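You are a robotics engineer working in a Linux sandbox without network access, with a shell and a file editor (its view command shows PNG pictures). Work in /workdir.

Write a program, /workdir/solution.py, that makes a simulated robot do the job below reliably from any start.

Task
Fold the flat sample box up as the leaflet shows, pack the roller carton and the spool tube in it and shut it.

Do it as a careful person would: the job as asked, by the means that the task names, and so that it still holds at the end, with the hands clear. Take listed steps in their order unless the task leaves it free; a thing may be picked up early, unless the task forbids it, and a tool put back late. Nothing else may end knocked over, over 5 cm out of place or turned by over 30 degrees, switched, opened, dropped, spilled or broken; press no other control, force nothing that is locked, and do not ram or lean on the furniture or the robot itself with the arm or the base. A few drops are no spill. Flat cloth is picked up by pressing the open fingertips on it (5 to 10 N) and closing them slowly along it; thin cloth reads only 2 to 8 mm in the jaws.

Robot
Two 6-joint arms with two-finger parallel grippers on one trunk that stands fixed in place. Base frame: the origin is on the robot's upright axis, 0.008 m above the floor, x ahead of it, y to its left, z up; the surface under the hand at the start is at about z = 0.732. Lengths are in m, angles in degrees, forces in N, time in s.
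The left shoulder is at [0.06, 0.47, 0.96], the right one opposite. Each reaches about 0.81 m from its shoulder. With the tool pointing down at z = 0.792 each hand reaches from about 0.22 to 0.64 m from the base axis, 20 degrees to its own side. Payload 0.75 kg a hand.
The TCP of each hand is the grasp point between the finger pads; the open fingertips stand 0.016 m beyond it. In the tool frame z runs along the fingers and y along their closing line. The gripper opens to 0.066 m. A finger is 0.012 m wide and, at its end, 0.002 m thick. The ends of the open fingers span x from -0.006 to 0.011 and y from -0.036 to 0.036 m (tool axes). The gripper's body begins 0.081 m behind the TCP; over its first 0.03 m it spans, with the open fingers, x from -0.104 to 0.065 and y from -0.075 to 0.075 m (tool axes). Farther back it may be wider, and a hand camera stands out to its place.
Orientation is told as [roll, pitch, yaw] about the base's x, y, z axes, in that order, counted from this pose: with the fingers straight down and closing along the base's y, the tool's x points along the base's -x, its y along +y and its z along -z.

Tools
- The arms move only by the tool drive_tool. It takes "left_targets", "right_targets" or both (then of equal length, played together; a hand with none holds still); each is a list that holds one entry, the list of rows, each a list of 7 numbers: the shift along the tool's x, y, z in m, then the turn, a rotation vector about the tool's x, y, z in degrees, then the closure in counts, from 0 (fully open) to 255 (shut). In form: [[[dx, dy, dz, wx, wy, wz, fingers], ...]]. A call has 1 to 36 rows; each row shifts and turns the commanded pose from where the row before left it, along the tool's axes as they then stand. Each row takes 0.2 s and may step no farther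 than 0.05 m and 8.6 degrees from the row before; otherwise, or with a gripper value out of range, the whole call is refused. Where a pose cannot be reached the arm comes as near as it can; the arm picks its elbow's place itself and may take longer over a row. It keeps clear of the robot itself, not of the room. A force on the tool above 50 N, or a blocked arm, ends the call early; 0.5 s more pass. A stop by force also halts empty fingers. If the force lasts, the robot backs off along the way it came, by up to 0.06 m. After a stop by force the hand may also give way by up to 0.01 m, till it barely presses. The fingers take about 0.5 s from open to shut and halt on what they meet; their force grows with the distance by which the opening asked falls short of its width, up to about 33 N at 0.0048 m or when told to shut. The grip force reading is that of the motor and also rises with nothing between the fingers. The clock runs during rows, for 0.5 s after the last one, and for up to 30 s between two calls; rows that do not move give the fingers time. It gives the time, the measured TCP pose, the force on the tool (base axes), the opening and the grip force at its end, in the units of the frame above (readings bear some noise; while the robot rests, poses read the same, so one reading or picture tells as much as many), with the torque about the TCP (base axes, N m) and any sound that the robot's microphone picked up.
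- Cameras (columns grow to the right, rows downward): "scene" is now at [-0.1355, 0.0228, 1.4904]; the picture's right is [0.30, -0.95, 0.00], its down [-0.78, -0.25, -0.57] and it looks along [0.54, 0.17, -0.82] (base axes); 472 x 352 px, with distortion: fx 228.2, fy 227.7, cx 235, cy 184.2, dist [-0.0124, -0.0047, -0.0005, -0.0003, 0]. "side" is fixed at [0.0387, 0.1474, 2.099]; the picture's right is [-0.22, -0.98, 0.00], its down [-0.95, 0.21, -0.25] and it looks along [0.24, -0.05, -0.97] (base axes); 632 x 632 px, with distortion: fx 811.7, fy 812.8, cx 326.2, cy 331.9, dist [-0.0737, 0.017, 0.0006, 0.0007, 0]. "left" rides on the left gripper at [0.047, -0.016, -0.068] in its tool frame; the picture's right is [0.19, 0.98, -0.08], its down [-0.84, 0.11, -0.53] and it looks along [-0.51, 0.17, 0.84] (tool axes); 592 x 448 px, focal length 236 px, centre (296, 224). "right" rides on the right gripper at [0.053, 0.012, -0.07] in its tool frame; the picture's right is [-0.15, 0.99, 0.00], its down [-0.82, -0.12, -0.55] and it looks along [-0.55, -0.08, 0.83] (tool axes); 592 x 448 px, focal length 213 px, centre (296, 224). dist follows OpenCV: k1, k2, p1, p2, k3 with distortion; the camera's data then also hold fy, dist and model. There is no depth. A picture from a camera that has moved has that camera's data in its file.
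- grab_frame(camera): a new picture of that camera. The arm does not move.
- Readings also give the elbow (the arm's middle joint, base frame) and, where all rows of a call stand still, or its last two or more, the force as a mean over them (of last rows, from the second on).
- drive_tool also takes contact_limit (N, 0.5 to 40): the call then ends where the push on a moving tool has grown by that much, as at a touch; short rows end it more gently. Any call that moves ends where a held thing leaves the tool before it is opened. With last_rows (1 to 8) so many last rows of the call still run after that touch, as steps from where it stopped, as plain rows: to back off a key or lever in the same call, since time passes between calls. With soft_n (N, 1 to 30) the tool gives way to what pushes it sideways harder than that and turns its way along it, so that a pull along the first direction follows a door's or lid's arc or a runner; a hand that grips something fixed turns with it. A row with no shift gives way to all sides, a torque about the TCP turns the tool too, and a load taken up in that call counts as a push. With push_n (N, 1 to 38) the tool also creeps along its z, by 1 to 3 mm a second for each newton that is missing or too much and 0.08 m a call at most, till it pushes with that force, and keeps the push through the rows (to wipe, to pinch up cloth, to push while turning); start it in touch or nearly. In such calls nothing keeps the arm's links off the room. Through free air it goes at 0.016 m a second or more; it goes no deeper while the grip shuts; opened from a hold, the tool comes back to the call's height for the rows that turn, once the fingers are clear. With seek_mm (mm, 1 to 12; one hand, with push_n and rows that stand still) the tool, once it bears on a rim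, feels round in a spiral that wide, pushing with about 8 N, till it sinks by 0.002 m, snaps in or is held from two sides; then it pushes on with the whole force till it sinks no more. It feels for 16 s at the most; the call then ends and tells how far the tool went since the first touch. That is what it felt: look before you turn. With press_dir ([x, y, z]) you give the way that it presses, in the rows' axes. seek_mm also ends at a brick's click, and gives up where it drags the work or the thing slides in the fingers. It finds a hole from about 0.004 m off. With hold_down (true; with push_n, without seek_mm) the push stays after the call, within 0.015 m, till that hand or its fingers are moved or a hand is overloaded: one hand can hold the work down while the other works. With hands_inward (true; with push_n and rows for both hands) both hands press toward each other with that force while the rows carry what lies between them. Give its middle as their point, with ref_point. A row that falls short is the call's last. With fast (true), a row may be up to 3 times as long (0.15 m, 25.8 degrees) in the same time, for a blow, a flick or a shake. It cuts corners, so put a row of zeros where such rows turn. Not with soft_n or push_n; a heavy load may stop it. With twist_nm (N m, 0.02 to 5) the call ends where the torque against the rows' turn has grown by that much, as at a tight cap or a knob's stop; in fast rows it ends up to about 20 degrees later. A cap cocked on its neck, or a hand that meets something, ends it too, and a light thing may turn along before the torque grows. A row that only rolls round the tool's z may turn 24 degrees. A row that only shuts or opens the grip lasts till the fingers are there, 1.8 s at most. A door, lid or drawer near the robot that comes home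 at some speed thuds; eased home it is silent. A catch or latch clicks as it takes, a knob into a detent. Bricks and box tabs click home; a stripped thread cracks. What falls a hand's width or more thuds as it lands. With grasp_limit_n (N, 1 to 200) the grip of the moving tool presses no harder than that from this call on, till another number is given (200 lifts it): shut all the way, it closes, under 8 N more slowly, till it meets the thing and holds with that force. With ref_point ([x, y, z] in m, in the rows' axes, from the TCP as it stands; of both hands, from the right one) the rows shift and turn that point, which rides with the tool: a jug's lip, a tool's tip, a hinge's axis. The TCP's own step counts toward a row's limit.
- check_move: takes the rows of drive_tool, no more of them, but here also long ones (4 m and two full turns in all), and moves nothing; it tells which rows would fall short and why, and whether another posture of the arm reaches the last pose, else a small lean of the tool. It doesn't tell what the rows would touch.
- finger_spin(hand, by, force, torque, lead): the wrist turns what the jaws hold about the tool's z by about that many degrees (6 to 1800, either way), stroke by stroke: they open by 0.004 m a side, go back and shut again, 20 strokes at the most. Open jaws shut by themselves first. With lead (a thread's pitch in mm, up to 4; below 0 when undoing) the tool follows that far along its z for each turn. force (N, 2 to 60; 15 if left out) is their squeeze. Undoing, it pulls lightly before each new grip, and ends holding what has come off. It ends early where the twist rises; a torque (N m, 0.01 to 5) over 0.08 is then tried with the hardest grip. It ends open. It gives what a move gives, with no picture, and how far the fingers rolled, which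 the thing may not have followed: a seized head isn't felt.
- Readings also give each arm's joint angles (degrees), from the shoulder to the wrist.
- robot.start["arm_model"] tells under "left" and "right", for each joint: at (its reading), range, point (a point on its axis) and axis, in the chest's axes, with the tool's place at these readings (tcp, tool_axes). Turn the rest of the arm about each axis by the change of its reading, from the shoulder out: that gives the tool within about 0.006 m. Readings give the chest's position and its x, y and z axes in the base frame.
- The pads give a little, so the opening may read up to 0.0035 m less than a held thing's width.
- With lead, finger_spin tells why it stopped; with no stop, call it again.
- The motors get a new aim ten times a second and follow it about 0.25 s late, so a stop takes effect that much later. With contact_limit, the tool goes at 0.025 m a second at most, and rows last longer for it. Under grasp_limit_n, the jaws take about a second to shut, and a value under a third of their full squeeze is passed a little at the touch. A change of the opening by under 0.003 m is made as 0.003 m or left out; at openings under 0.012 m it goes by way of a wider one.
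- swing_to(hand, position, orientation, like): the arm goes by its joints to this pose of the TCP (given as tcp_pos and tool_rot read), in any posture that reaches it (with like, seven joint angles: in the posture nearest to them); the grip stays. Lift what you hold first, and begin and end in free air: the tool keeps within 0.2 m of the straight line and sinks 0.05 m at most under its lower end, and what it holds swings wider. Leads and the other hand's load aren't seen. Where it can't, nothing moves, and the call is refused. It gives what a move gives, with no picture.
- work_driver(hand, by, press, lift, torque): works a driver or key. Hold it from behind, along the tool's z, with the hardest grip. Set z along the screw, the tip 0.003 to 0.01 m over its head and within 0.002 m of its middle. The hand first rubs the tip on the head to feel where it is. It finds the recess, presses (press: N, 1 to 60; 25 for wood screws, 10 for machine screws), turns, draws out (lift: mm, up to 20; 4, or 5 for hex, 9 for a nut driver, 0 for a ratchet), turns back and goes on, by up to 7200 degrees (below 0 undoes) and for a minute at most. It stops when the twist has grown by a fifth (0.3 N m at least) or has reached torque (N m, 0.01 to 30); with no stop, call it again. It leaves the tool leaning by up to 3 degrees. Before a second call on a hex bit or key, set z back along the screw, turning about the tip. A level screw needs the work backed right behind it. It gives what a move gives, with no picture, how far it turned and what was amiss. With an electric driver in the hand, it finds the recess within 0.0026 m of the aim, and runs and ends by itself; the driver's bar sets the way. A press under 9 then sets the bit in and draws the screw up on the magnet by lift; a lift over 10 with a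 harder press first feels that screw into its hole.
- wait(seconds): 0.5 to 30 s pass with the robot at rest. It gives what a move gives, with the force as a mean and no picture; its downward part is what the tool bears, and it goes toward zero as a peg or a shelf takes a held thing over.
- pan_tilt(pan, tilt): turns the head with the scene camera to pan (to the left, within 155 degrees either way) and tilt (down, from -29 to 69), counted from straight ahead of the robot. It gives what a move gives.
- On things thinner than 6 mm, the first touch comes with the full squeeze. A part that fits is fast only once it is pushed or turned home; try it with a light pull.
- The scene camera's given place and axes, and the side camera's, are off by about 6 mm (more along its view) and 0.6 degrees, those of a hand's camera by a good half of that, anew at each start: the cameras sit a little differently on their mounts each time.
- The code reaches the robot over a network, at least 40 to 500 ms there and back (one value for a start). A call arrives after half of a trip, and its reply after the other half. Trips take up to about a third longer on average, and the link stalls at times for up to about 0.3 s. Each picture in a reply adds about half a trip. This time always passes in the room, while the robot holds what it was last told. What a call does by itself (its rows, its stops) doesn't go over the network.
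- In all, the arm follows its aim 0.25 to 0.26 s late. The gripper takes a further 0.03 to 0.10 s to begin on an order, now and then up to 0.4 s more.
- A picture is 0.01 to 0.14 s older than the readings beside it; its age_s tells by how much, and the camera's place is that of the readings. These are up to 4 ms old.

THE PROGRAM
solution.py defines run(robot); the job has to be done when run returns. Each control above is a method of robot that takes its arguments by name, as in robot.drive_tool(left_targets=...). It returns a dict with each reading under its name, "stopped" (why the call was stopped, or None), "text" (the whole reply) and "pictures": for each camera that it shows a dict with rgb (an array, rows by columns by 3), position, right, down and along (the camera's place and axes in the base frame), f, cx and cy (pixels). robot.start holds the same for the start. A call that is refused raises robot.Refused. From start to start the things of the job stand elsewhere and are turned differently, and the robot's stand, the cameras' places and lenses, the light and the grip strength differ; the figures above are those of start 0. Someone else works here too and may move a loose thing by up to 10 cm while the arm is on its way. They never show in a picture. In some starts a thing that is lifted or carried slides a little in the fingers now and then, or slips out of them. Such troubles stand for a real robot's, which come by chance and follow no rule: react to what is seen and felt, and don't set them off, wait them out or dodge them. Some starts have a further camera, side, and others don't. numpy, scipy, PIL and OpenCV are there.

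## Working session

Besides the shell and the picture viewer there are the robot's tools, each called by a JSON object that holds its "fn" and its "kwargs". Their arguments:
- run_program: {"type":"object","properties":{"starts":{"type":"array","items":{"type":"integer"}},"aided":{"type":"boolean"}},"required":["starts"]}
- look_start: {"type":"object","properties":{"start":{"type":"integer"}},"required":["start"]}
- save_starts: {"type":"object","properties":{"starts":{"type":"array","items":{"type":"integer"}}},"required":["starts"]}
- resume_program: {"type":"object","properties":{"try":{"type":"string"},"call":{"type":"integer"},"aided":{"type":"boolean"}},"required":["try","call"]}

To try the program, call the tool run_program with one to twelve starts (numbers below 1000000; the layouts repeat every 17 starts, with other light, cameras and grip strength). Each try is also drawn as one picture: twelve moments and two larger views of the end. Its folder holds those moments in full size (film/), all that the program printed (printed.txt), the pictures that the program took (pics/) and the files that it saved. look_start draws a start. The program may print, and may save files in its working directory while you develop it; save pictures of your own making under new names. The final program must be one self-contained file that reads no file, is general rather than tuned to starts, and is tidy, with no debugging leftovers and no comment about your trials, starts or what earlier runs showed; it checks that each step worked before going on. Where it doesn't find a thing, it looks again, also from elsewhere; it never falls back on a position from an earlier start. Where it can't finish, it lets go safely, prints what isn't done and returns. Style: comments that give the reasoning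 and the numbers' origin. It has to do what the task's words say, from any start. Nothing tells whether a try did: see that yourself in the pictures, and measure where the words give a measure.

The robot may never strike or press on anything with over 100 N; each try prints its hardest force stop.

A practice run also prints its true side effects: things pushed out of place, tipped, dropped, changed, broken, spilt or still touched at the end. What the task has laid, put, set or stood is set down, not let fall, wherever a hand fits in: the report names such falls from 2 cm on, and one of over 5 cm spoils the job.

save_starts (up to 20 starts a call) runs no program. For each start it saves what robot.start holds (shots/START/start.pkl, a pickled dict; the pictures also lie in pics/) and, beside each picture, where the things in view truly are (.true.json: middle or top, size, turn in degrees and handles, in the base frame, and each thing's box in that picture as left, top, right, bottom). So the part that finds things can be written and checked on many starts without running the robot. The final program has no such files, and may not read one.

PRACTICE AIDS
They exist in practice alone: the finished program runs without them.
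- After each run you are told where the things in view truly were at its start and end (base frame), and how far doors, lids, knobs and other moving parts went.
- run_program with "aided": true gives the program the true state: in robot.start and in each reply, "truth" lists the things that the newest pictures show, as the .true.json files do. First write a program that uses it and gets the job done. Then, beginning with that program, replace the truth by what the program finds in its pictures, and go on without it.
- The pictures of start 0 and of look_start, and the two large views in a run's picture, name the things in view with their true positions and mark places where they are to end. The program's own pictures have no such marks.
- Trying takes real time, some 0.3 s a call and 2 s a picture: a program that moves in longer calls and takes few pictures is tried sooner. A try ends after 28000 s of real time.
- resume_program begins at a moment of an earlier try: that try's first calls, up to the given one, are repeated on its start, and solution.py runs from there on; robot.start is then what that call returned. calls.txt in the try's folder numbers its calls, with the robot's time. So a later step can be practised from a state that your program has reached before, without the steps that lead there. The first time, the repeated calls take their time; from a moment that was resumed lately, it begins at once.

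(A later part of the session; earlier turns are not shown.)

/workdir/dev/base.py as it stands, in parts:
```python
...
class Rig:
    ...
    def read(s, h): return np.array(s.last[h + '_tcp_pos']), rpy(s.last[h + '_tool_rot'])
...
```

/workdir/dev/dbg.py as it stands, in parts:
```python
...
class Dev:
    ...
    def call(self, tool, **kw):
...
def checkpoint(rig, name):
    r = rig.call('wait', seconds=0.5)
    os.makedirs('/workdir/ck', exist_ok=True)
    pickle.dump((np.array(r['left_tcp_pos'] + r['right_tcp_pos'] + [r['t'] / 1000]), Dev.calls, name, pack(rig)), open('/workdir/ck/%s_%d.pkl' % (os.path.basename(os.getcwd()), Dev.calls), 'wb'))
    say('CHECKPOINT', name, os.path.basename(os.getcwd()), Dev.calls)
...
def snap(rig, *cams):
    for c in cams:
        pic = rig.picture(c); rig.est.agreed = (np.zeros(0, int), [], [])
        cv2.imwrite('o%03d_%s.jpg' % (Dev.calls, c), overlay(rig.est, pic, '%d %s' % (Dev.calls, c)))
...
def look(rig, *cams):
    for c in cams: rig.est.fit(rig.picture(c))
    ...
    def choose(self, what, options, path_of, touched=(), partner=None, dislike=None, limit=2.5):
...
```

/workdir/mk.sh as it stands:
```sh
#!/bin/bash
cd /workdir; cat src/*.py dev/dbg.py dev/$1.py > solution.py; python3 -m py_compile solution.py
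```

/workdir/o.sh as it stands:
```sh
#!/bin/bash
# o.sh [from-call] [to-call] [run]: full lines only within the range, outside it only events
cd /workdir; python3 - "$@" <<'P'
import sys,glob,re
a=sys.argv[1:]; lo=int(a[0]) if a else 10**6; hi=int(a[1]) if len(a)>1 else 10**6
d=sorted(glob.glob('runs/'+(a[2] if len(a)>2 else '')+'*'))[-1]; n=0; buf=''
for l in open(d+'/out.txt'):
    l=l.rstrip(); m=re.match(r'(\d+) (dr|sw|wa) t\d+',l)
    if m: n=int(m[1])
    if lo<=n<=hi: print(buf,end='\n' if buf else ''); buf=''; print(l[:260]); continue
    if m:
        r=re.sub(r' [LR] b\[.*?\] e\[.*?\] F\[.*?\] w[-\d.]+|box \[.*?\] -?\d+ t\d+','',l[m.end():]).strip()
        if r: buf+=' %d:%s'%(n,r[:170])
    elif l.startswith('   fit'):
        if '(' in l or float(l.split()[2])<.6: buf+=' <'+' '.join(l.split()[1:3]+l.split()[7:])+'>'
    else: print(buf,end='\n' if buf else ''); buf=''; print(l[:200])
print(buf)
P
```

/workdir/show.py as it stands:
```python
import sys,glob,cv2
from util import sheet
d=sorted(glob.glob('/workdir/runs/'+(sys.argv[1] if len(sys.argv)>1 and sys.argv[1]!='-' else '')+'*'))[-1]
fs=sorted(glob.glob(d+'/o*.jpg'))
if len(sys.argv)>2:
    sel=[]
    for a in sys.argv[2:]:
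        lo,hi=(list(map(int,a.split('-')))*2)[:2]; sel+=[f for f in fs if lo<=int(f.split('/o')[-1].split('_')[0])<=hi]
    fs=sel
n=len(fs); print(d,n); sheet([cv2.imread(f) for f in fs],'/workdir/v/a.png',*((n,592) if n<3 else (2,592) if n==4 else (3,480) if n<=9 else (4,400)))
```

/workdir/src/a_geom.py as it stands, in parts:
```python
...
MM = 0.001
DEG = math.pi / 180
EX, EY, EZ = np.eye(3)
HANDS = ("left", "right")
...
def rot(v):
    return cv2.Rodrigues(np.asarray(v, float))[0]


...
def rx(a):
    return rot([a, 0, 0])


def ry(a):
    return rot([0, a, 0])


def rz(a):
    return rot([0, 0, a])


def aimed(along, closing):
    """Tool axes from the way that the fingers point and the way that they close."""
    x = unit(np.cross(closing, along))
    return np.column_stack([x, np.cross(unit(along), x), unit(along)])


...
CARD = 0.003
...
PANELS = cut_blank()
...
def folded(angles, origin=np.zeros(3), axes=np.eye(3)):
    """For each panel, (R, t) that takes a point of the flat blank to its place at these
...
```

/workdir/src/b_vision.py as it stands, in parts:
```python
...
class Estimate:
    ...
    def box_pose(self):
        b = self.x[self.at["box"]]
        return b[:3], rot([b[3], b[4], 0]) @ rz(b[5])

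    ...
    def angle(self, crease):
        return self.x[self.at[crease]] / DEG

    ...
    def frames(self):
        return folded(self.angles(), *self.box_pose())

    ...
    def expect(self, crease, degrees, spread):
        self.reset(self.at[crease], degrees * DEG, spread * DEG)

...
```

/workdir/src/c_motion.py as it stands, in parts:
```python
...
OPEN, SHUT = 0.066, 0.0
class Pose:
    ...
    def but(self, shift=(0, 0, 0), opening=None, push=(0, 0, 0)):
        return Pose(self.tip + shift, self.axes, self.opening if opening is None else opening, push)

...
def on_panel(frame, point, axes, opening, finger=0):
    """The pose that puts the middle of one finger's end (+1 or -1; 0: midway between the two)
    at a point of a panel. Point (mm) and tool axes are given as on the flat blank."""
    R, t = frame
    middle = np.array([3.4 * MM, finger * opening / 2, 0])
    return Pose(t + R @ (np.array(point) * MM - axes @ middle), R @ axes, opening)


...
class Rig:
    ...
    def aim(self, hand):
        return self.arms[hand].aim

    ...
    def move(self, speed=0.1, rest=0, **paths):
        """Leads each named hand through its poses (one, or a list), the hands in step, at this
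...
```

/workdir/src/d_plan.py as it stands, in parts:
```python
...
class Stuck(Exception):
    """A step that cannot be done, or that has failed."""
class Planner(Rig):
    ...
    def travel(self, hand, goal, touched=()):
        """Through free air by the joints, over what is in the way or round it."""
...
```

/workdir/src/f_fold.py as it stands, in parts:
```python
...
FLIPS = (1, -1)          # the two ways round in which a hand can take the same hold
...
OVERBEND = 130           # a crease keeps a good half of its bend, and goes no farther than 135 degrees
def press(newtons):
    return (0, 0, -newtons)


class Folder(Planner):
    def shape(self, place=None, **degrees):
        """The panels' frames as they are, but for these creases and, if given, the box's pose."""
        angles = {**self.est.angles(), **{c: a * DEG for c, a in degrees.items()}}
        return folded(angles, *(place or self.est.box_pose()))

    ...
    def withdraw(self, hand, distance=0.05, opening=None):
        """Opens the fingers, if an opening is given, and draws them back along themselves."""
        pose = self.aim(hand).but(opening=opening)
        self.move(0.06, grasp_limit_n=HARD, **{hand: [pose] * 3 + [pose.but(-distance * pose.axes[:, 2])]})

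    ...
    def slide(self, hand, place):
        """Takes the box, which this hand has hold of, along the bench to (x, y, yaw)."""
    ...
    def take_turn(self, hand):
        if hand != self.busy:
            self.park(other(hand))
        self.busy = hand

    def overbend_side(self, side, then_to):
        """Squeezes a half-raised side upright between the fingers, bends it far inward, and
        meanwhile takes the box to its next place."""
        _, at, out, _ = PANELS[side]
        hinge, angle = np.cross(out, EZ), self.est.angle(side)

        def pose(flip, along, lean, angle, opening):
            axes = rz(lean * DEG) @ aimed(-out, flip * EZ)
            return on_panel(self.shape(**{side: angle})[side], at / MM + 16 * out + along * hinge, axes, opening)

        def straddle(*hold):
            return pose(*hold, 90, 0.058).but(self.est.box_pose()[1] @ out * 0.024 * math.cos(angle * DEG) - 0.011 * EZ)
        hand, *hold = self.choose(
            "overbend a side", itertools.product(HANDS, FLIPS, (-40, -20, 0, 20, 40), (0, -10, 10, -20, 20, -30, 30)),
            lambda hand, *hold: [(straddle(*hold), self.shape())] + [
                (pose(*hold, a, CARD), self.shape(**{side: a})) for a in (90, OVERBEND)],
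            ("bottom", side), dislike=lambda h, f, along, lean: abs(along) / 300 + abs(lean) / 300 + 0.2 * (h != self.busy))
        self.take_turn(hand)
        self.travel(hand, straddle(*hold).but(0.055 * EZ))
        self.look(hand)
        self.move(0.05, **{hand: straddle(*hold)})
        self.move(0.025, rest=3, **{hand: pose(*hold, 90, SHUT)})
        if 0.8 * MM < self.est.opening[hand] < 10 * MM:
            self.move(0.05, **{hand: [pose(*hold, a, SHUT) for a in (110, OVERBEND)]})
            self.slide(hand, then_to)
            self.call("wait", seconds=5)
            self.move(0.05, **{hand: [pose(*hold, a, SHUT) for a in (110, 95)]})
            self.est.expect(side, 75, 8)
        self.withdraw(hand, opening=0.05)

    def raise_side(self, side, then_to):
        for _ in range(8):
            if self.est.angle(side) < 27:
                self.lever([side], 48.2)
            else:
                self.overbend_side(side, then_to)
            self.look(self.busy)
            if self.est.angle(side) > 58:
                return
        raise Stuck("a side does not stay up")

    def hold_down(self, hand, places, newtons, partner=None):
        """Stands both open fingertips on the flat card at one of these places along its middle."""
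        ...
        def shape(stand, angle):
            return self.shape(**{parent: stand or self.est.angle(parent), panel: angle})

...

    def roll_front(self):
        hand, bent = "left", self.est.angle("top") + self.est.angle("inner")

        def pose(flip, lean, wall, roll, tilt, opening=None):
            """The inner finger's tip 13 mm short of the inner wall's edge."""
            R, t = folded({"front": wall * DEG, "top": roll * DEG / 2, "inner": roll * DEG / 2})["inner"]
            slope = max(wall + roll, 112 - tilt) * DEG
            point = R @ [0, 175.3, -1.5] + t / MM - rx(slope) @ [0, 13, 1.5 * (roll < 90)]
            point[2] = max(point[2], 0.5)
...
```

```bash
cd /workdir && ./o.sh 165 196 | tail -36; python3 show.py - 165-196
```

```text
CHECKPOINT ears 018_start15 156
  plan lever up the inner ('left', 40.0, -1.0, 0.0, 0.0) {} 0.1s
 160:inner=28 top=22 161:inner=9 top=6
CHECKPOINT levered 018_start15 164
  plan roll the front wall ('left', 1.0, 0.0) {'bench': 14} 0.1s
165 dr t421 L b[-23.3 248.4 22.0] e[-0.6 -1.4 -0.4] F[0.9 -1.0 -3.1] w1.6
166 dr t422 L b[2.3 179.5 21.8] e[-1.1 -2.8 1.3] F[-1.7 1.3 1.8] w0.0
  plan hold the box down ('right', -45.0, 330.0, 35.0) {'other hand': 2, 'card': 14} 0.5s
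167 dr t427 R b[31.2 -62.7 52.7] e[-1.0 0.9 1.1] F[-4.7 -3.2 0.9] w41.0
168 dr t430 R b[4.3 -47.8 1.2] e[1.9 -1.4 -1.2] F[-1.9 0.3 24.3] w41.0
   fit right 0.84 [361.9 -21.3 750.4] 0.8
   fit left 0.62 [361.4 -21.3 750.4] 0.9
171 dr t432 L b[1.3 170.9 1.5] e[-2.1 0.6 1.0] F[-4.8 6.3 3.9] w0.0
172 dr t434 L b[1.8 164.9 19.9] e[-1.6 0.0 -0.3] F[-0.6 3.2 -2.5] w0.0 box [365 -21 751] 1 t0 front=4 inner=16 top=13
173 dr t435 L b[1.7 154.5 37.5] e[-1.7 -0.5 -1.9] F[-1.5 3.5 -2.2] w0.0  front=10 inner=22 top=19
174 dr t436 L b[1.5 140.0 57.1] e[-1.9 1.1 -2.3] F[0.3 2.0 -5.0] w0.0  front=25
175 dr t438 L b[2.6 120.7 73.7] e[-0.8 1.0 -0.5] F[0.0 1.3 -3.4] w0.0  front=42 inner=20
176 dr t439 L b[2.4 100.9 83.2] e[-1.0 2.0 -0.3] F[0.3 1.9 -0.1] w0.0  front=57 fe+=78 side+=74
177 dr t441 L b[4.0 76.4 88.7] e[0.6 -0.1 1.6] F[-2.7 2.6 1.5] w0.0  front=73 fe+=84 fe-=83 side-=70
178 dr t442 L b[5.4 57.1 86.1] e[2.0 -1.2 1.1] F[-2.9 3.5 2.0] w0.0  front=86 fe+=88 fe-=89
180 dr t444 L b[4.0 55.5 74.8] e[0.6 -5.8 3.2] F[-2.0 2.3 5.2] w30.0  front=92 fe+=99 fe-=101 inner=25 top=21
181 dr t444 L b[3.6 57.7 65.2] e[0.2 -5.8 5.8] F[-0.5 0.3 6.7] w50.7  front=95 fe+=106 fe-=107 inner=31 side-=72 top=25
182 dr t446 L b[3.9 54.2 56.6] e[0.5 -6.1 8.6] F[-1.5 2.7 9.8] w50.7  fe+=109 fe-=111 inner=47 side+=76 side-=75
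184 dr t447 L b[3.7 49.5 54.7] e[0.3 -7.2 13.2] F[-4.6 4.8 14.0] w41.7  inner=54 side-=77
185 dr t448 L b[4.1 48.9 54.8] e[0.7 -9.0 20.2] F[-5.9 7.7 19.9] w40.2  fe-=113 inner=58 side+=78
186 dr t450 L b[4.2 49.9 52.5] e[0.8 -10.3 24.2] F[-7.0 8.6 23.5] w37.1  fe+=119 fe-=122 inner=61 side+=80 side-=80 top=27
187 dr t451 L b[5.6 51.3 52.5] e[2.2 -12.1 30.6] F[-4.1 4.0 38.4] w32.0 box [366 -22 751] 1 t0 inner=59 top=29
189 dr t452 L b[5.6 53.4 52.6] e[2.2 -13.9 35.2] F[-3.5 2.6 29.0] w28.1  top=31
190 dr t453 L b[5.8 55.2 52.8] e[2.4 -16.3 37.8] F[-3.3 2.3 27.4] w23.8
191 dr t460 L b[6.2 56.6 52.5] e[2.8 -14.9 37.5] F[-4.9 5.5 29.5] w20.3 box [367 -22 751] 1 t0 fe+=121 fe-=124 inner=57 top=33
193 dr t462 L b[5.1 72.4 74.9] e[1.7 0.9 -0.1] F[0.8 -1.5 -2.0] w30.0 box [368 -23 751] 1 t0 front=82 fe+=87 fe-=87 inner=36 side+=76 side-=73 top=21
   fit right 0.88 [365.9 -24.3 750.4] 0.6
   fit left 1.00 [365.5 -24.0 750.4] 0.7
196 wa t464
CHECKPOINT front 018_start15 196

/workdir/runs/018_start15 8
```

View /workdir/v/a.png

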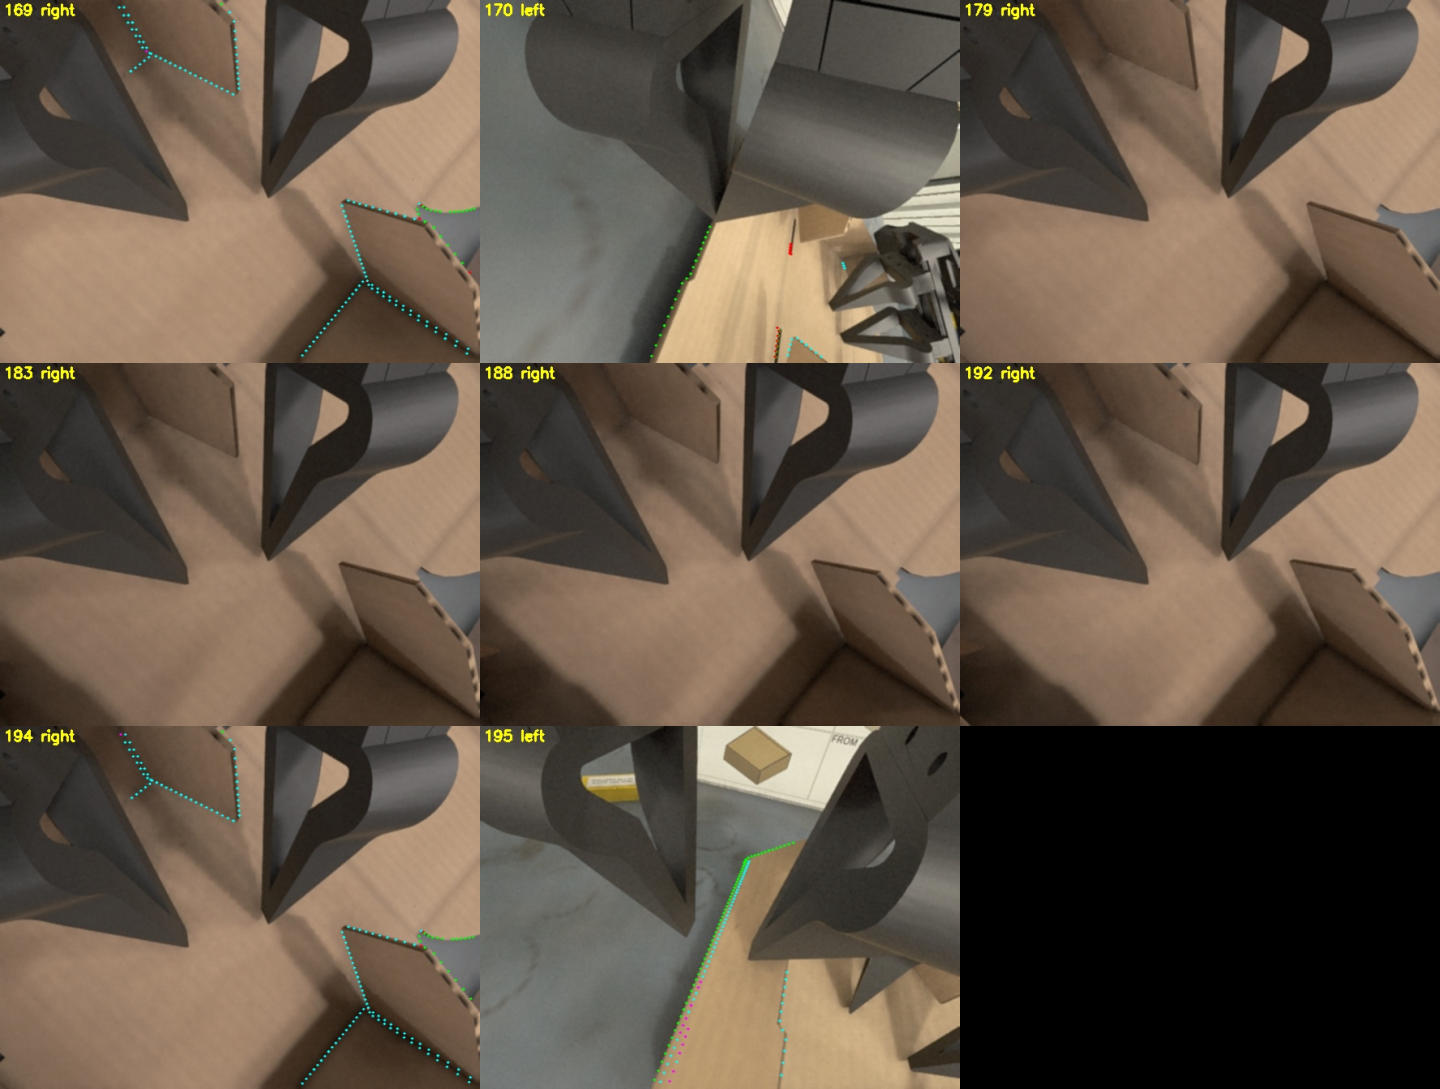

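```bash
cd /workdir
python3 - <<'P'
s=open('src/f_fold.py').read()
a=s.index("    def overbend_side"); b=s.index("    def raise_side")
s=s[:a]+'''    def take_side(self, side, hands, bend, partner=None, places=(-40, -20, 0, 20, 40)):
        """Squeezes a half-raised side upright between the fingers. Gives the hand and its pose
        for any angle of the side, or None for that if it has no hold."""
        _, at, out, _ = PANELS[side]

        def pose(flip, along, lean, angle, opening=SHUT):
            axes = rz(lean * DEG) @ aimed(-out, flip * EZ)
            return on_panel(self.shape(**{side: angle})[side], at / MM + 16 * out + along * EY, axes, opening)

        def astride(*hold):
            outward = 0.024 * math.cos(self.est.angle(side) * DEG)
            return pose(*hold, 90, 0.024 + 1.8 * outward).but(self.est.box_pose()[1] @ out * outward - 0.6 * outward * EZ)
        hand, *hold = self.choose(
            "take a side", itertools.product(hands, FLIPS, places, (0, -10, 10, -20, 20, -30, 30)),
            lambda hand, *hold: [(astride(*hold), self.shape())] + [
                (pose(*hold, a, CARD), self.shape(**{side: a})) for a in (90, bend)], ("bottom", side), partner,
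            lambda h, f, along, lean: abs(along) / 300 + abs(lean) / 300 + 0.2 * (h != self.busy))
        self.take_turn(hand)
        self.travel(hand, astride(*hold).but(0.055 * EZ))
        self.look(hand)
        self.move(0.05, **{hand: astride(*hold)})
        self.move(0.025, rest=3, **{hand: pose(*hold, 90)})
        return hand, functools.partial(pose, *hold) if 0.8 * MM < self.est.opening[hand] < 10 * MM else None

    def overbend_side(self, side, then_to):
        hand, pose = self.take_side(side, HANDS, OVERBEND)
        if pose:
            self.move(0.05, **{hand: [pose(110), pose(OVERBEND)]})
            self.slide(hand, then_to)
            self.call("wait", seconds=5)
            self.move(0.05, **{hand: [pose(110), pose(95)]})
            self.est.expect(side, 75, 8)
        self.withdraw(hand, opening=0.05)

'''+s[b:]
a=s.index("    def roll_front")
s=s[:a]+'''    def on_inner_wall(self, wall, roll, axes, opening, finger, x=0):
        """One fingertip on the outside of the inner wall, 13 mm short of its edge, with the
        front wall at one angle and the two creases above it at another, taken together."""
        R, t = folded({"front": wall * DEG, "top": roll * DEG / 2, "inner": roll * DEG / 2})["inner"]
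        point = R @ [x, 162, -1.5] + t / MM
        push = R[:, 2] * (1.5 + roll / 25) if roll <= 90 else press(5)
        frame = self.est.frames()["bottom"]
        return on_panel(frame, point, axes, opening, finger).but(push=frame[0] @ push)

    def raise_front(self):
        hand, bent = "left", self.est.angle("top") + self.est.angle("inner")

        def pose(flip, lean, wall, roll, tilt):
            """The shut fingers reach 13 mm under the inner wall's edge."""
            R, t = folded({"front": wall * DEG, "top": roll * DEG / 2, "inner": roll * DEG / 2})["inner"]
            slope = max(wall + roll, 112 - tilt) * DEG
            point = R @ [0, 175.3, -1.5] + t / MM - rx(slope) @ [0, 13, 1.5]
            point[2] = max(point[2], 0.5)
            axes = rx(-tilt * DEG) @ ry(lean * DEG) @ aimed(-EZ, flip * EY)
            frame = self.est.frames()["bottom"]
            push = R[:, 2] * min(wall / 8, 2.5 + (roll > 30) * 3.5) - R[:, 1] * max(3 - wall / 15, 0)
            return on_panel(frame, point, axes, SHUT).but(push=frame[0] @ push)
        stages = [(0, bent, 45), (10, bent + 5, 45), (20, bent + 10, 45), (35, 25, 45), (50, 25, 45),
                  (65, 25, 40), (80, 25, 35), (90, 30, 30), (90, 50, 25), (90, 70, 20), (90, 85, 15)]
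        _, *hold = self.choose(
            "raise the front wall", itertools.product([hand], FLIPS, (0, -10, 10, -20)),
            lambda _, *hold: [(pose(*hold, *s), self.shape(front=s[0], top=s[1] / 2, inner=s[1] / 2)) for s in stages[::2]],
            ("bottom", "front", "top", "inner", "front ear+", "front ear-"), dislike=lambda _, flip, lean: abs(lean) / 100)
        ahead = self.est.box_pose()[1] @ EY
        self.travel(hand, pose(*hold, *stages[0]).but(0.012 * ahead + 0.02 * EZ))
        self.hold_down("right", (-25, -35, -45), 25, pose(*hold, *stages[-1]))
        self.look("right", "left")
        self.move(0.03, **{hand: [pose(*hold, *stages[0]).but(0.01 * ahead), pose(*hold, *stages[0])]})
        self.move(0.04, rest=15, **{hand: [pose(*hold, *s) for s in stages[1:]]})
        self.move(0.05, **{hand: [pose(*hold, *s).but() for s in ((90, 50, 25), (60, 35, 35), (40, 30, 35))]})
        self.withdraw(hand)
        self.withdraw("right", 0.07)
        self.look(hand)

    def roll_front(self):
        hand, x = "left", -47

        def pose(flip, wall, roll, heading, dip, lean, opening):
            """One finger on the inner wall; the other lies toward this heading, and dips."""
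            closing = rz(heading * DEG) @ ry(dip * DEG) @ EX
            along = rot(lean * DEG * closing) @ rz(heading * DEG) @ ry(dip * DEG) @ -EZ
            if opening is None:
                opening = (88.5 + x) / math.cos(dip * DEG) * MM
            return self.on_inner_wall(wall, roll, aimed(along, flip * closing), opening, -flip, x)

        def stages():
            wall, roll = self.est.angle("front"), self.est.angle("top") + self.est.angle("inner")
            return [(wall - 8, roll - 8, 180, 25, 20, OPEN), ((wall + 88) / 2, (roll + 60) / 2, 180, 25, 20, OPEN),
                    (88, 60, 180, 25, 15, OPEN), (88, 72, 180, 25, 10, OPEN), (88, 80, 180, 25, 10, None), (88, 80, 180, 25, 10, None),
                    (88, 100, 180, 20, 5, None), (88, 120, 180, 12, 0, None), (88, 135, 180, 5, 0, None),
                    (88, 135, 180, 0, 0, OPEN), (88, 135, 150, 0, 0, OPEN), (88, 135, 120, 0, 0, OPEN), (88, 135, 90, 0, 0, OPEN),
                    (90, 135, 90, 0, 0, 0.033), (90, 150, 90, 0, 0, 0.026), (90, 165, 90, 0, 0, 0.018), (90, 180, 90, 0, 0, 0.0096)]
        first = pose(1, *stages()[-1])
        _, hold = self.take_side("side+", ["right"], 90, first, (-40, -20))
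        if not hold:
            raise Stuck("no hold")
        self.slide("right", np.array([0.385, -0.01, 0]))
        self.move(0.05, right=hold(89).but(push=press(10)))
        _, flip = self.choose(
            "roll the front wall", itertools.product([hand], FLIPS),
            lambda _, flip: [(pose(flip, *s), self.shape(front=s[0], top=s[1] / 2, inner=s[1] / 2)) for s in stages()[::2]],
            ("bottom", "front", "top", "inner", "front ear+", "front ear-", "side-"), self.aim("right"))
        self.travel(hand, pose(flip, *stages()[0]).but(0.02 * EZ))
        self.look("right", hand)
        for s in stages():
            self.move(0.04, **{hand: pose(flip, *s)})
            if s[1] in (100, 150): snap(self, 'right', 'left')
        self.move(0.04, rest=5, **{hand: self.aim(hand).but(opening=SHUT, push=press(4))})
        snap(self, 'right')
        self.withdraw(hand, 0.06, 0.03)
        self.look("right", "left")
'''
open('src/f_fold.py','w').write(s)
P
cat > dev/e8.py <<'E'
def experiment(rig, at):
    est = rig.est
    if at == 'levered':
        rig.raise_front(); checkpoint(rig, 'raised'); at = 'raised'
    if at == 'raised':
        rig.roll_front(); checkpoint(rig, 'rolled')
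E
./mk.sh e8
```

```text
(no output)
```

{"fn": "resume_program", "kwargs": {"try": "018_start15", "call": 164, "aided": true}}

```text
start 15: the program ran to its end; ended at 503 s after 51 calls; force stops 0; side effects: sample box left side is still touched; picture: runs/019_start15/film.png
truly, at the start (base frame, m): flat sample box middle [0.48, 0.018, 0.751], turned -177.0 degrees; roller carton middle [0.578, 0.303, 0.759], turned -54.0 degrees; flat sample box inside top [0.48, 0.016, 0.752], turned -177.0 degrees; spool tube middle [0.332, 0.272, 0.76], turned -32.0 degrees; flat sample box right side middle [0.369, 0.012, 0.751], turned to 0.0 degrees (shut 90.0, open 0.0); flat sample box right back ear middle [0.375, -0.086, 0.751], turned to 0.0 degrees (shut 90.0, open 0.0); flat sample box right front ear middle [0.364, 0.112, 0.751], turned to -0.0 degrees (shut 90.0, open 0.0); flat sample box back wall middle [0.485, -0.081, 0.751], turned to -0.0 degrees (shut 90.0, open 0.0); flat sample box right lid wing middle [0.39, -0.182, 0.751], turned to 0.0 degrees (shut 90.0, open 0.0); flat sample box inner wall middle [0.472, 0.17, 0.751], turned to 0.0 degrees (shut 90.0, open 0.0); flat sample box front wall middle [0.475, 0.116, 0.751], turned to -0.0 degrees (shut 90.0, open 0.0); flat sample box wall top middle [0.473, 0.143, 0.751], turned to -0.0 degrees (shut 90.0, open 0.0); flat sample box lid middle [0.49, -0.173, 0.751], turned to 0.0 degrees (shut 90.0, open 0.0); flat sample box left side middle [0.59, 0.023, 0.751], turned to 0.0 degrees (shut 90.0, open 0.0); flat sample box left back ear middle [0.595, -0.074, 0.751], turned to 0.0 degrees (shut 90.0, open 0.0); flat sample box left front ear middle [0.585, 0.123,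 0.751], turned to -0.0 degrees (shut 90.0, open 0.0)
truly, at the end (base frame, m): flat sample box middle [0.392, -0.016, 0.751], turned 180.0 degrees; roller carton middle [0.578, 0.303, 0.759], turned -54.0 degrees; flat sample box inside top [0.392, -0.018, 0.752], turned 180.0 degrees; spool tube middle [0.302, 0.421, 0.76], turned -32.0 degrees; flat sample box left side middle [0.479, -0.016, 0.775], turned to 88.3 degrees (shut 90.0, open 0.0); flat sample box left back ear middle [0.453, -0.094, 0.776], turned to 75.5 degrees (shut 90.0, open 0.0); flat sample box inner wall middle [0.391, 0.067, 0.809], turned to 39.5 degrees (shut 90.0, open 0.0); flat sample box wall top middle [0.392, 0.087, 0.792], turned to 53.0 degrees (shut 90.0, open 0.0); flat sample box front wall middle [0.392, 0.073, 0.77], turned to 51.8 degrees (shut 90.0, open 0.0); flat sample box left front ear middle [0.45, 0.056, 0.776], turned to 86.0 degrees (shut 90.0, open 0.0); flat sample box right side middle [0.298, -0.016, 0.774], turned to 72.7 degrees (shut 90.0, open 0.0); flat sample box back wall middle [0.392, -0.115, 0.751], turned to 0.0 degrees (shut 90.0, open 0.0); flat sample box right back ear middle [0.323, -0.094, 0.781], turned to 75.0 degrees (shut 90.0, open 0.0); flat sample box left lid wing middle [0.492, -0.211, 0.751], turned to 0.7 degrees (shut 90.0, open 0.0); flat sample box lid middle [0.392, -0.208, 0.751], turned to 0.0 degrees (shut 90.0, open 0.0); flat sample box right lid wing middle [0.291, -0.211, 0.751], turned to 0.2 degrees (shut 90.0, open 0.0)
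truly, parts that move: flat sample box right side turns from 90 (shut) to 0 (open) degrees: 0 at the start, 0 to 94.7 on the way, 72.7 at the end; flat sample box right back ear turns from 90 (shut) to 0 (open) degrees: 0 at the start, 0 to 129.2 on the way, 75 at the end; flat sample box right front ear turns from 90 (shut) to 0 (open) degrees: -0 at the start, -0 to 129.3 on the way, 75.6 at the end; flat sample box back wall turns from 90 (shut) to 0 (open) degrees: -0 at the start, -2.6 to 0.6 on the way, 0 at the end; flat sample box right lid wing turns from 90 (shut) to 0 (open) degrees: 0 at the start, 0 to 0.2 on the way, 0.2 at the end; flat sample box inner wall turns from 90 (shut) to 0 (open) degrees: 0 at the start, 0 to 74.3 on the way, 39.5 at the end; flat sample box front wall turns from 90 (shut) to 0 (open) degrees: -0 at the start, -2.2 to 93.8 on the way, 51.8 at the end; flat sample box wall top turns from 90 (shut) to 0 (open) degrees: -0 at the start, -0.2 to 95.3 on the way, 53 at the end
```

```bash
cd /workdir && ./o.sh 165 260; python3 show.py - 186-260
```

```text
restored 164 levered 0.000387298334620828
  plan raise the front wall ('left', 1.0, 0.0) {'bench': 14} 0.1s
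165 dr t421 L b[-22.1 248.2 22.6] e[0.5 -1.7 0.2] F[2.1 -0.7 -2.6] w10.9 box [364 -20 751] 1 t0 be+=76 be-=75 fe-=75 inner=9 side-=73 top=6
166 dr t422 L b[2.3 179.1 22.2] e[-1.1 -3.2 1.7] F[-1.9 1.0 1.9] w0.0  fe+=76
  plan hold the box down ('right', -25.0, 285.0, 25.0) {'other hand': 11} 0.5s
167 dr t428 R b[8.9 -53.1 58.6] e[1.6 -0.7 2.0] F[-2.8 -2.6 1.0] w41.0  side+=76
168 dr t431 R b[2.0 -28.8 1.2] e[1.2 -0.8 -1.0] F[-1.9 -1.1 19.6] w41.0 box [365 -19 751] 1 t0
   fit right 0.97 [362.9 -19.6 750.3] 1.0
   fit left 0.66 [362.6 -19.7 750.2] 1.1
171 dr t433 L b[1.7 170.8 1.6] e[-1.7 0.5 1.1] F[-3.8 5.3 3.1] w0.0
172 dr t441 L b[3.5 31.5 64.4] e[0.1 -5.2 5.3] F[-1.9 1.6 7.0] w0.0  front=94 fe+=106 fe-=110 inner=45 top=26
173 dr t443 L b[3.4 31.5 63.4] e[0.0 -5.2 4.3] F[-1.5 1.5 6.5] w0.0  inner=47 side-=75
174 dr t447 L b[1.4 129.1 66.9] e[-2.0 -1.6 0.5] F[2.7 -3.0 -2.5] w0.0  front=52 fe+=76 fe-=76 inner=24 side-=73 top=12
175 dr t449 L b[0.9 158.0 105.4] e[-2.5 -1.3 -2.0] F[2.3 -2.4 -3.0] w0.0
176 dr t452 R b[6.6 -56.9 65.2] e[-0.3 1.2 -0.6] F[2.7 2.7 -2.6] w41.0
   fit left 0.95 [362.6 -19.9 750.2] 1.1
178 wa t453
CHECKPOINT raised 019_start15 178
  plan take a side ('right', -1.0, -20.0, -20.0) {'other hand': 12} 0.1s
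179 dr t456 L b[-23.4 349.3 218.0] e[2.4 -1.2 -0.5] F[1.1 -0.0 -1.6] w0.0
180 dr t458 R b[93.1 -23.0 65.1] e[0.6 0.2 -1.1] F[-3.9 -2.8 0.3] w34.7
   fit right 0.82 [362.4 -20.1 750.3] 1.0
182 dr t460 R b[93.3 -22.4 12.2] e[1.0 0.8 0.8] F[1.1 0.8 1.4] w34.7
183 dr t462 R b[87.8 -23.5 13.1] e[1.3 -0.3 -1.8] F[5.3 4.4 -1.6] w2.0 box [367 -18 752] 1 t1 front=50 fe+=86 side+=89
184 dr t463 R b[107.8 -13.7 14.9] e[-1.0 1.3 0.1] F[-5.6 -4.0 1.1] w2.0 box [387 -7 753] 0 t2
185 dr t464 R b[85.1 -24.6 10.9] e[-1.7 -1.4 -4.0] F[-6.0 -3.3 4.2] w2.0 box [386 -10 751] 0 t0
  plan roll the front wall ('left', -1.0) {'wrist': 4, 'deck': 17, 'other hand': 18} 0.1s
186 dr t469 L b[-81.2 119.9 78.7] e[-3.8 -1.6 2.1] F[-0.4 -0.5 1.4] w65.5
   fit right 0.88 [383.0 -11.9 750.4] 0.1
   fit left 0.91 [383.2 -11.7 750.4] 0.1
189 dr t471 L b[-81.0 118.0 58.6] e[-3.6 -5.1 3.1] F[-0.3 -0.7 1.7] w65.5
190 dr t473 L b[-78.3 71.4 70.7] e[-0.9 -2.8 1.7] F[-0.8 3.7 0.7] w65.5 box [387 -12 751] 1 t0 front=77 fe+=89 fe-=84 inner=26 side-=70
191 dr t474 L b[-77.0 42.5 61.3] e[0.3 0.3 1.5] F[-0.4 5.0 2.5] w65.5 box [388 -14 751] 1 t0 front=90 fe-=99 inner=35 top=18
192 dr t476 L b[-76.8 38.2 55.4] e[0.4 -0.0 2.4] F[-1.1 4.7 3.9] w65.9  fe-=102 inner=42 side-=72 top=23
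193 dr t477 L b[-72.7 34.0 52.5] e[-4.7 -2.4 -0.1] F[-3.7 5.9 5.2] w46.0 box [389 -16 751] 2 t0 fe-=93 inner=48 side-=82 top=29
194 dr t478 L b[-72.6 33.9 52.4] e[-4.6 -2.5 -0.2] F[-3.4 5.1 3.8] w46.0
195 dr t478 L b[-72.5 31.7 45.6] e[-4.6 -2.9 3.3] F[-3.2 4.8 7.3] w46.0  fe-=95 inner=51 top=42
198 dr t480 L b[-71.5 32.7 36.5] e[-3.8 -4.2 3.3] F[-3.3 3.8 6.9] w42.9  inner=58 side-=86 top=63
199 dr t481 L b[-71.2 36.1 31.9] e[-3.5 -5.1 4.1] F[-2.9 1.9 5.9] w42.9 box [389 -15 751] 1 t0 fe-=91 side-=88 top=79
200 dr t482 L b[-76.9 39.4 31.5] e[3.1 -1.8 1.9] F[-0.4 2.8 4.0] w65.9 box [388 -11 751] -1 t0 front=87 fe-=89 inner=54 top=81
201 dr t485 L b[-79.2 55.7 29.7] e[-2.0 -2.5 0.1] F[2.0 -4.8 1.2] w65.9 box [388 -10 751] -1 t0 inner=50 top=83
202 dr t487 L b[-70.1 68.4 30.1] e[-3.6 -3.1 0.5] F[2.8 -5.4 0.1] w65.9  inner=48
203 dr t489 L b[-53.8 74.9 30.0] e[-3.4 -2.7 0.4] F[-2.8 2.9 2.9] w65.9  top=81
204 dr t491 L b[-52.9 59.6 27.7] e[-2.5 -0.5 -0.8] F[-0.4 0.2 1.5] w32.4 box [389 -12 751] -1 t0 front=89 fe-=91 inner=52 top=83 {'stopped': 'stopped in row 3 (left hand): the held thing left the tool; the commanded pose is now the measured one'}
205 dr t492 L b[-51.0 59.4 24.5] e[-0.6 -3.5 2.3] F[-1.8 1.3 1.2] w26.5 box [391 -15 751] 0 t0 top=92 {'stopped': 'stopped in row 1 (left hand): the held thing left the tool; the commanded pose is now the measured one'}
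208 dr t494 L b[-50.6 60.2 24.6] e[-0.2 -6.4 6.9] F[-0.4 1.4 0.8] w17.9 box [393 -18 751] 0 t0 inner=64 side-=90 top=95 {'stopped': 'stopped in row 2 (left hand): the held thing left the tool; the commanded pose is now the measured one'}
209 dr t496 L b[-50.4 60.6 24.7] e[0.0 -10.2 9.4] F[1.3 -3.6 9.2] w16.0  inner=73 top=89
210 dr t498 L b[-50.4 60.6 24.7] e[-0.0 -10.2 9.4] F[-0.1 -2.8 9.0] w16.0
212 dr t501 L b[-48.6 67.3 83.7] e[1.8 -3.5 8.4] F[0.9 -0.5 -2.3] w30.4 box [392 -16 751] 0 t0 front=52 fe+=86 fe-=76 inner=40 side-=73 top=53
   fit right 0.85 [389.0 -17.6 750.4] -0.2
   fit left 0.98 [388.8 -17.7 750.4] -0.2
215 wa t503
CHECKPOINT rolled 019_start15 215

/workdir/runs/019_start15 9
```

View /workdir/v/a.png

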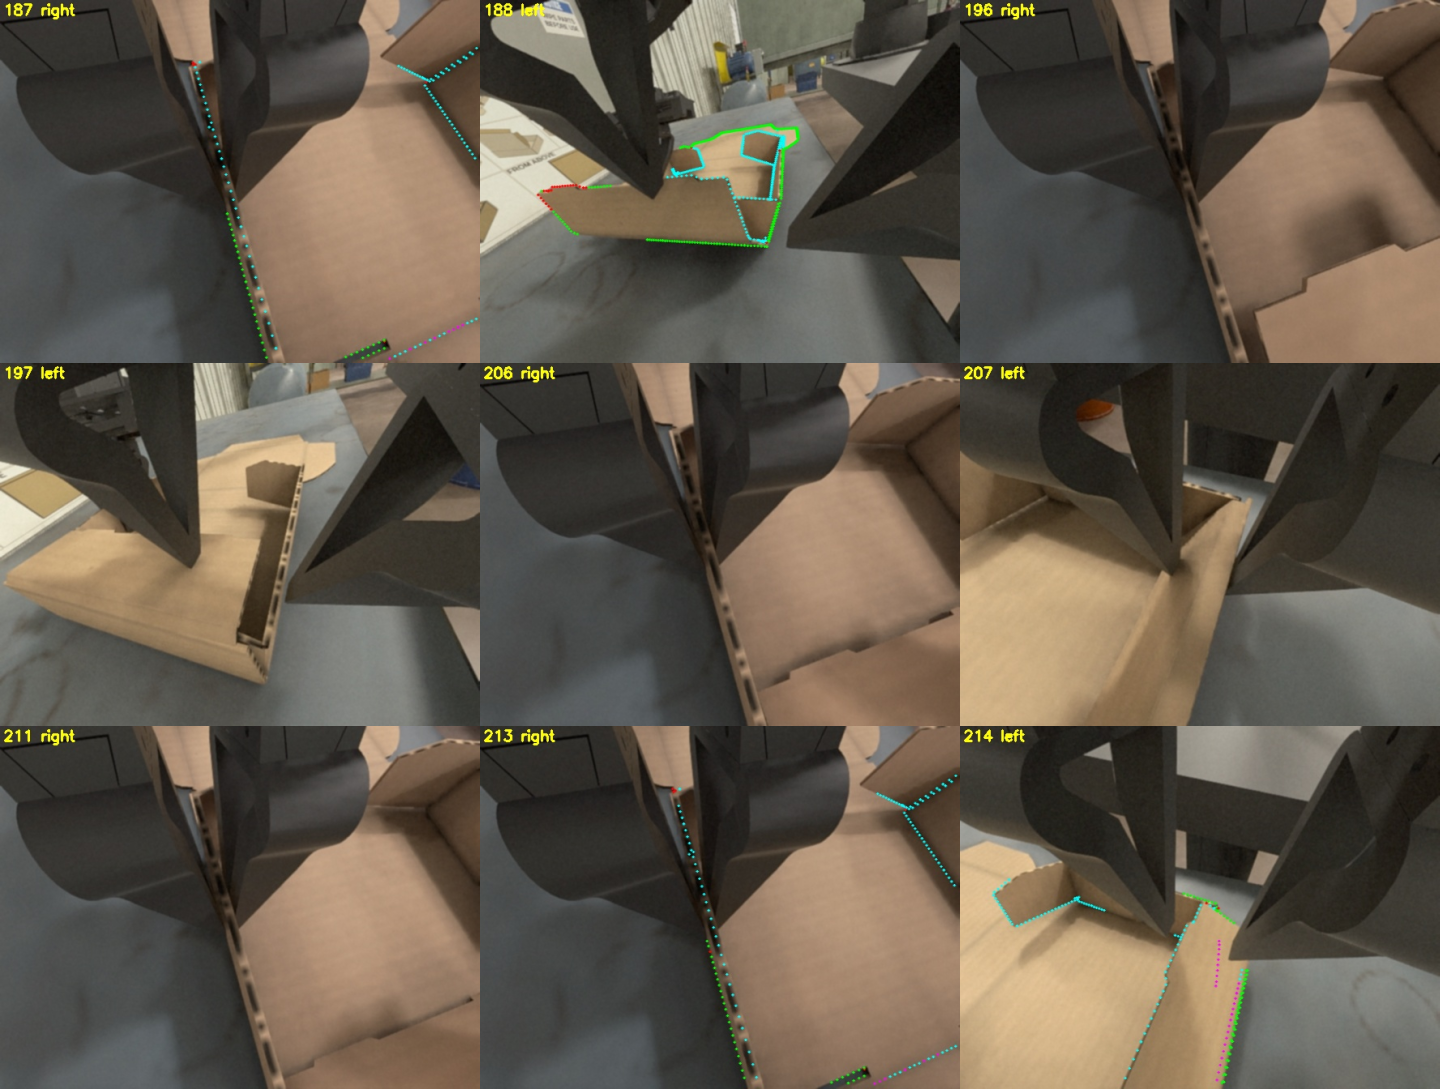

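```bash
cd /workdir && python3 - <<'P'
import pickle
L=pickle.load(open('runs/019_start15/log.pkl','rb'))
for n,t,a,r,e in L:
    if n in (204,210): print({k:v for k,v in r.items() if k not in('truth','pictures','text')}); print(r['text'][:900])
P
```

```text
{'stopped': 'stopped in row 3 (left hand): the held thing left the tool; the commanded pose is now the measured one', 't': 490.8, 'left_tcp_pos': [0.3343, 0.0521, 0.7936], 'left_tool_rot': [-0.9, -1.5, -178.4], 'left_force': [-0.4, 0.2, 1.5], 'left_torque': [-0.13, -0.08, -0.06], 'left_gripper_width': 0.0324, 'left_grasp_force': 3.0, 'left_joint angles': [56.4, 42.1, 0.0, 77.8, 0.9, 61.6, -122.5], 'left_elbow': [0.1959, 0.2659, 1.143], 'right_tcp_pos': [0.4776, -0.0406, 0.7808], 'right_tool_rot': [-2.1, 21.2, -91.9], 'right_force': [-2.9, -3.1, 0.0], 'right_torque': [0.02, -0.11, -0.04], 'right_gripper_width': 0.002, 'right_grasp_force': 30.0, 'right_joint angles': [40.2, 54.3, 0.0, 59.3, 21.0, 55.3, 121.3], 'right_elbow': [0.273, -0.2911, 1.087], "left joints allow a turn about the tool's z of": [50.0, -290.0], 'chest position': [0.0002, -0.0001, 0.9601], 'chest axes': [[1.0, 0.0, 0.0], [0.0, 1.0, 0.0], [0.0, 0.0, 1.0]], 'head pan, tilt': [4.4, 58.5], 'stopped in row 3 (left hand)': 'the held thing left the tool; the commanded pose is now the measured one'}
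t: 490.8
left_tcp_pos: [0.3343, 0.0521, 0.7936]
left_tool_rot: [-0.9, -1.5, -178.4]
left_force: [-0.4, 0.2, 1.5]
left_torque: [-0.13, -0.08, -0.06]
left_gripper_width: 0.0324
left_grasp_force: 3.0
left_joint angles: [56.4, 42.1, 0.0, 77.8, 0.9, 61.6, -122.5]
left_elbow: [0.1959, 0.2659, 1.143]
right_tcp_pos: [0.4776, -0.0406, 0.7808]
right_tool_rot: [-2.1, 21.2, -91.9]
right_force: [-2.9, -3.1, 0.0]
right_torque: [0.02, -0.11, -0.04]
right_gripper_width: 0.002
right_grasp_force: 30.0
right_joint angles: [40.2, 54.3, 0.0, 59.3, 21.0, 55.3, 121.3]
right_elbow: [0.273, -0.2911, 1.087]
left joints allow a turn about the tool's z of: [50.0, -290.0]
chest position: [0.0002, -0.0001, 0.9601]
chest axes: [[1.0, 0.0, 0.0], [0.0, 1.0, 0.0], [0.0, 0.0, 1.0]]
head pan, tilt: [4.4, 58.5]
stopped in row 3 (left hand): the held thing left the tool; the commanded pose is now the measured one
{'stopped': None, 't': 497.6, 'left_tcp_pos': [0.3366, 0.0536, 0.7904], 'left_tool_rot': [1.0, -0.6, -179.0], 'left_force': [0.3, -2.9, 9.1], 'left_mean force': [-0.11, -2.76, 9.02], 'left_torque': [-0.39, -0.14, -0.01], 'left_gripper_width': 0.016, 'left_grasp_force': 23.2, 'left_joint angles': [56.0, 41.1, 0.0, 80.4, 1.2, 57.9, -123.6], 'left_elbow': [0.195, 0.2691, 1.1471], 'right_tcp_pos': [0.4816, -0.0455, 0.7806], 'right_tool_rot': [-2.0, 21.1, -91.3], 'right_force': [-3.7, -4.5, -2.1], 'right_mean force': [-3.41, -2.91, -1.73], 'right_torque': [0.05, -0.08, -0.03], 'right_gripper_width': 0.002, 'right_grasp_force': 30.0, 'right_joint angles': [39.6, 54.3, 0.0, 59.3, 21.0, 55.5, 120.2], 'right_elbow': [0.275, -0.293, 1.087], "left joints allow a turn about the tool's z of": [50.0, -300.0], 'chest position': [0.0001, -0.0001, 0.9601], 'chest axes': [[1.0, 0.0, 0.0001], [0.0, 1.0, 0.0], [-0.0001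, 0.0, 1.0]], 'head pan, tilt': [4.4, 58.5]}
t: 497.6
left_tcp_pos: [0.3366, 0.0536, 0.7904]
left_tool_rot: [1.0, -0.6, -179.0]
left_force: [0.3, -2.9, 9.1]
left_mean force: [-0.11, -2.76, 9.02]
left_torque: [-0.39, -0.14, -0.01]
left_gripper_width: 0.016
left_grasp_force: 23.2
left_joint angles: [56.0, 41.1, 0.0, 80.4, 1.2, 57.9, -123.6]
left_elbow: [0.195, 0.2691, 1.1471]
right_tcp_pos: [0.4816, -0.0455, 0.7806]
right_tool_rot: [-2.0, 21.1, -91.3]
right_force: [-3.7, -4.5, -2.1]
right_mean force: [-3.41, -2.91, -1.73]
right_torque: [0.05, -0.08, -0.03]
right_gripper_width: 0.002
right_grasp_force: 30.0
right_joint angles: [39.6, 54.3, 0.0, 59.3, 21.0, 55.5, 120.2]
right_elbow: [0.275, -0.293, 1.087]
left joints allow a turn about the tool's z of: [50.0, -300.0]
chest position: [0.0001, -0.0001, 0.9601]
chest axes: [[1.0, 0.0, 0.0001], [0.0, 1.0, 0.0], [-0.0001, 0.0, 1.0]]
head pan, tilt: [4.4, 58.5]
```

```bash
cd /workdir && python3 - <<'P'
import pickle
L=pickle.load(open('runs/019_start15/log.pkl','rb'))
for n,t,a,r,e in L:
    if n>=184 and 'right_force' in r: print(n,r['right_tcp_pos'],r['right_force'],r['right_joint angles'])
P
```

```text
184 [0.4751, -0.035, 0.7856] [-5.5, -4.1, 1.1] [40.8, 53.4, 0.0, 60.3, 21.0, 53.9, 120.9]
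185 [0.4749, -0.0374, 0.7816] [-6.0, -3.3, 4.2] [40.6, 54.2, 0.0, 59.5, 21.0, 55.1, 121.0]
186 [0.4749, -0.0375, 0.7813] [-3.0, -3.0, 2.6] [40.6, 54.2, 0.0, 59.4, 21.0, 55.1, 121.0]
189 [0.4749, -0.0375, 0.7812] [-1.8, -1.5, 3.1] [40.6, 54.2, 0.0, 59.4, 21.0, 55.1, 121.0]
190 [0.4757, -0.0385, 0.7809] [-3.6, -2.3, 2.9] [40.4, 54.2, 0.0, 59.4, 21.0, 55.1, 120.7]
191 [0.4769, -0.0397, 0.7807] [-2.6, -2.6, 3.7] [40.3, 54.2, 0.0, 59.4, 21.0, 55.2, 120.4]
192 [0.477, -0.0398, 0.7806] [-2.6, -2.5, 3.2] [40.3, 54.2, 0.0, 59.4, 21.0, 55.2, 120.4]
193 [0.4778, -0.041, 0.7804] [-3.1, -2.8, 5.7] [40.1, 54.2, 0.0, 59.4, 20.9, 55.2, 120.3]
194 [0.4778, -0.041, 0.7804] [-1.7, -2.7, 6.1] [40.1, 54.2, 0.0, 59.4, 20.9, 55.2, 120.3]
195 [0.4782, -0.0414, 0.7804] [-1.6, -3.1, 4.7] [40.1, 54.2, 0.0, 59.4, 20.9, 55.2, 120.3]
198 [0.4783, -0.0415, 0.7804] [-2.2, -2.1, 6.9] [40.1, 54.2, 0.0, 59.4, 20.9, 55.2, 120.2]
199 [0.4782, -0.0414, 0.7804] [-2.5, -2.8, 4.6] [40.1, 54.2, 0.0, 59.4, 20.9, 55.2, 120.4]
200 [0.4767, -0.0399, 0.7806] [-2.3, -0.9, 4.9] [40.3, 54.3, 0.0, 59.4, 21.0, 55.2, 121.3]
201 [0.476, -0.0391, 0.7806] [-3.0, -1.9, 4.3] [40.4, 54.3, 0.0, 59.4, 21.0, 55.2, 121.5]
202 [0.476, -0.0391, 0.7806] [-2.3, -0.9, 5.0] [40.4, 54.3, 0.0, 59.4, 21.0, 55.2, 121.5]
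203 [0.476, -0.0391, 0.7806] [-2.7, -1.8, 3.6] [40.4, 54.3, 0.0, 59.4, 21.0, 55.2, 121.5]
204 [0.4776, -0.0406, 0.7808] [-2.9, -3.1, 0.0] [40.2, 54.3, 0.0, 59.3, 21.0, 55.3, 121.3]
205 [0.4796, -0.043, 0.7805] [-3.4, -2.4, -0.2] [39.9, 54.3, 0.0, 59.3, 20.9, 55.4, 120.9]
208 [0.4814, -0.0451, 0.7806] [-4.5, -2.5, 0.9] [39.6, 54.3, 0.0, 59.3, 21.0, 55.5, 120.3]
209 [0.4816, -0.0454, 0.7806] [-3.2, -3.5, -1.0] [39.6, 54.3, 0.0, 59.3, 21.0, 55.5, 120.2]
210 [0.4816, -0.0455, 0.7806] [-3.7, -4.5, -2.1] [39.6, 54.3, 0.0, 59.3, 21.0, 55.5, 120.2]
212 [0.4804, -0.0442, 0.7807] [-1.3, -1.0, 0.1] [39.7, 54.3, 0.0, 59.3, 21.2, 55.5, 120.3]
215 [0.4804, -0.0442, 0.7807] [-0.4, -1.4, 1.0] [39.7, 54.3, 0.0, 59.3, 21.2, 55.5, 120.3]
```

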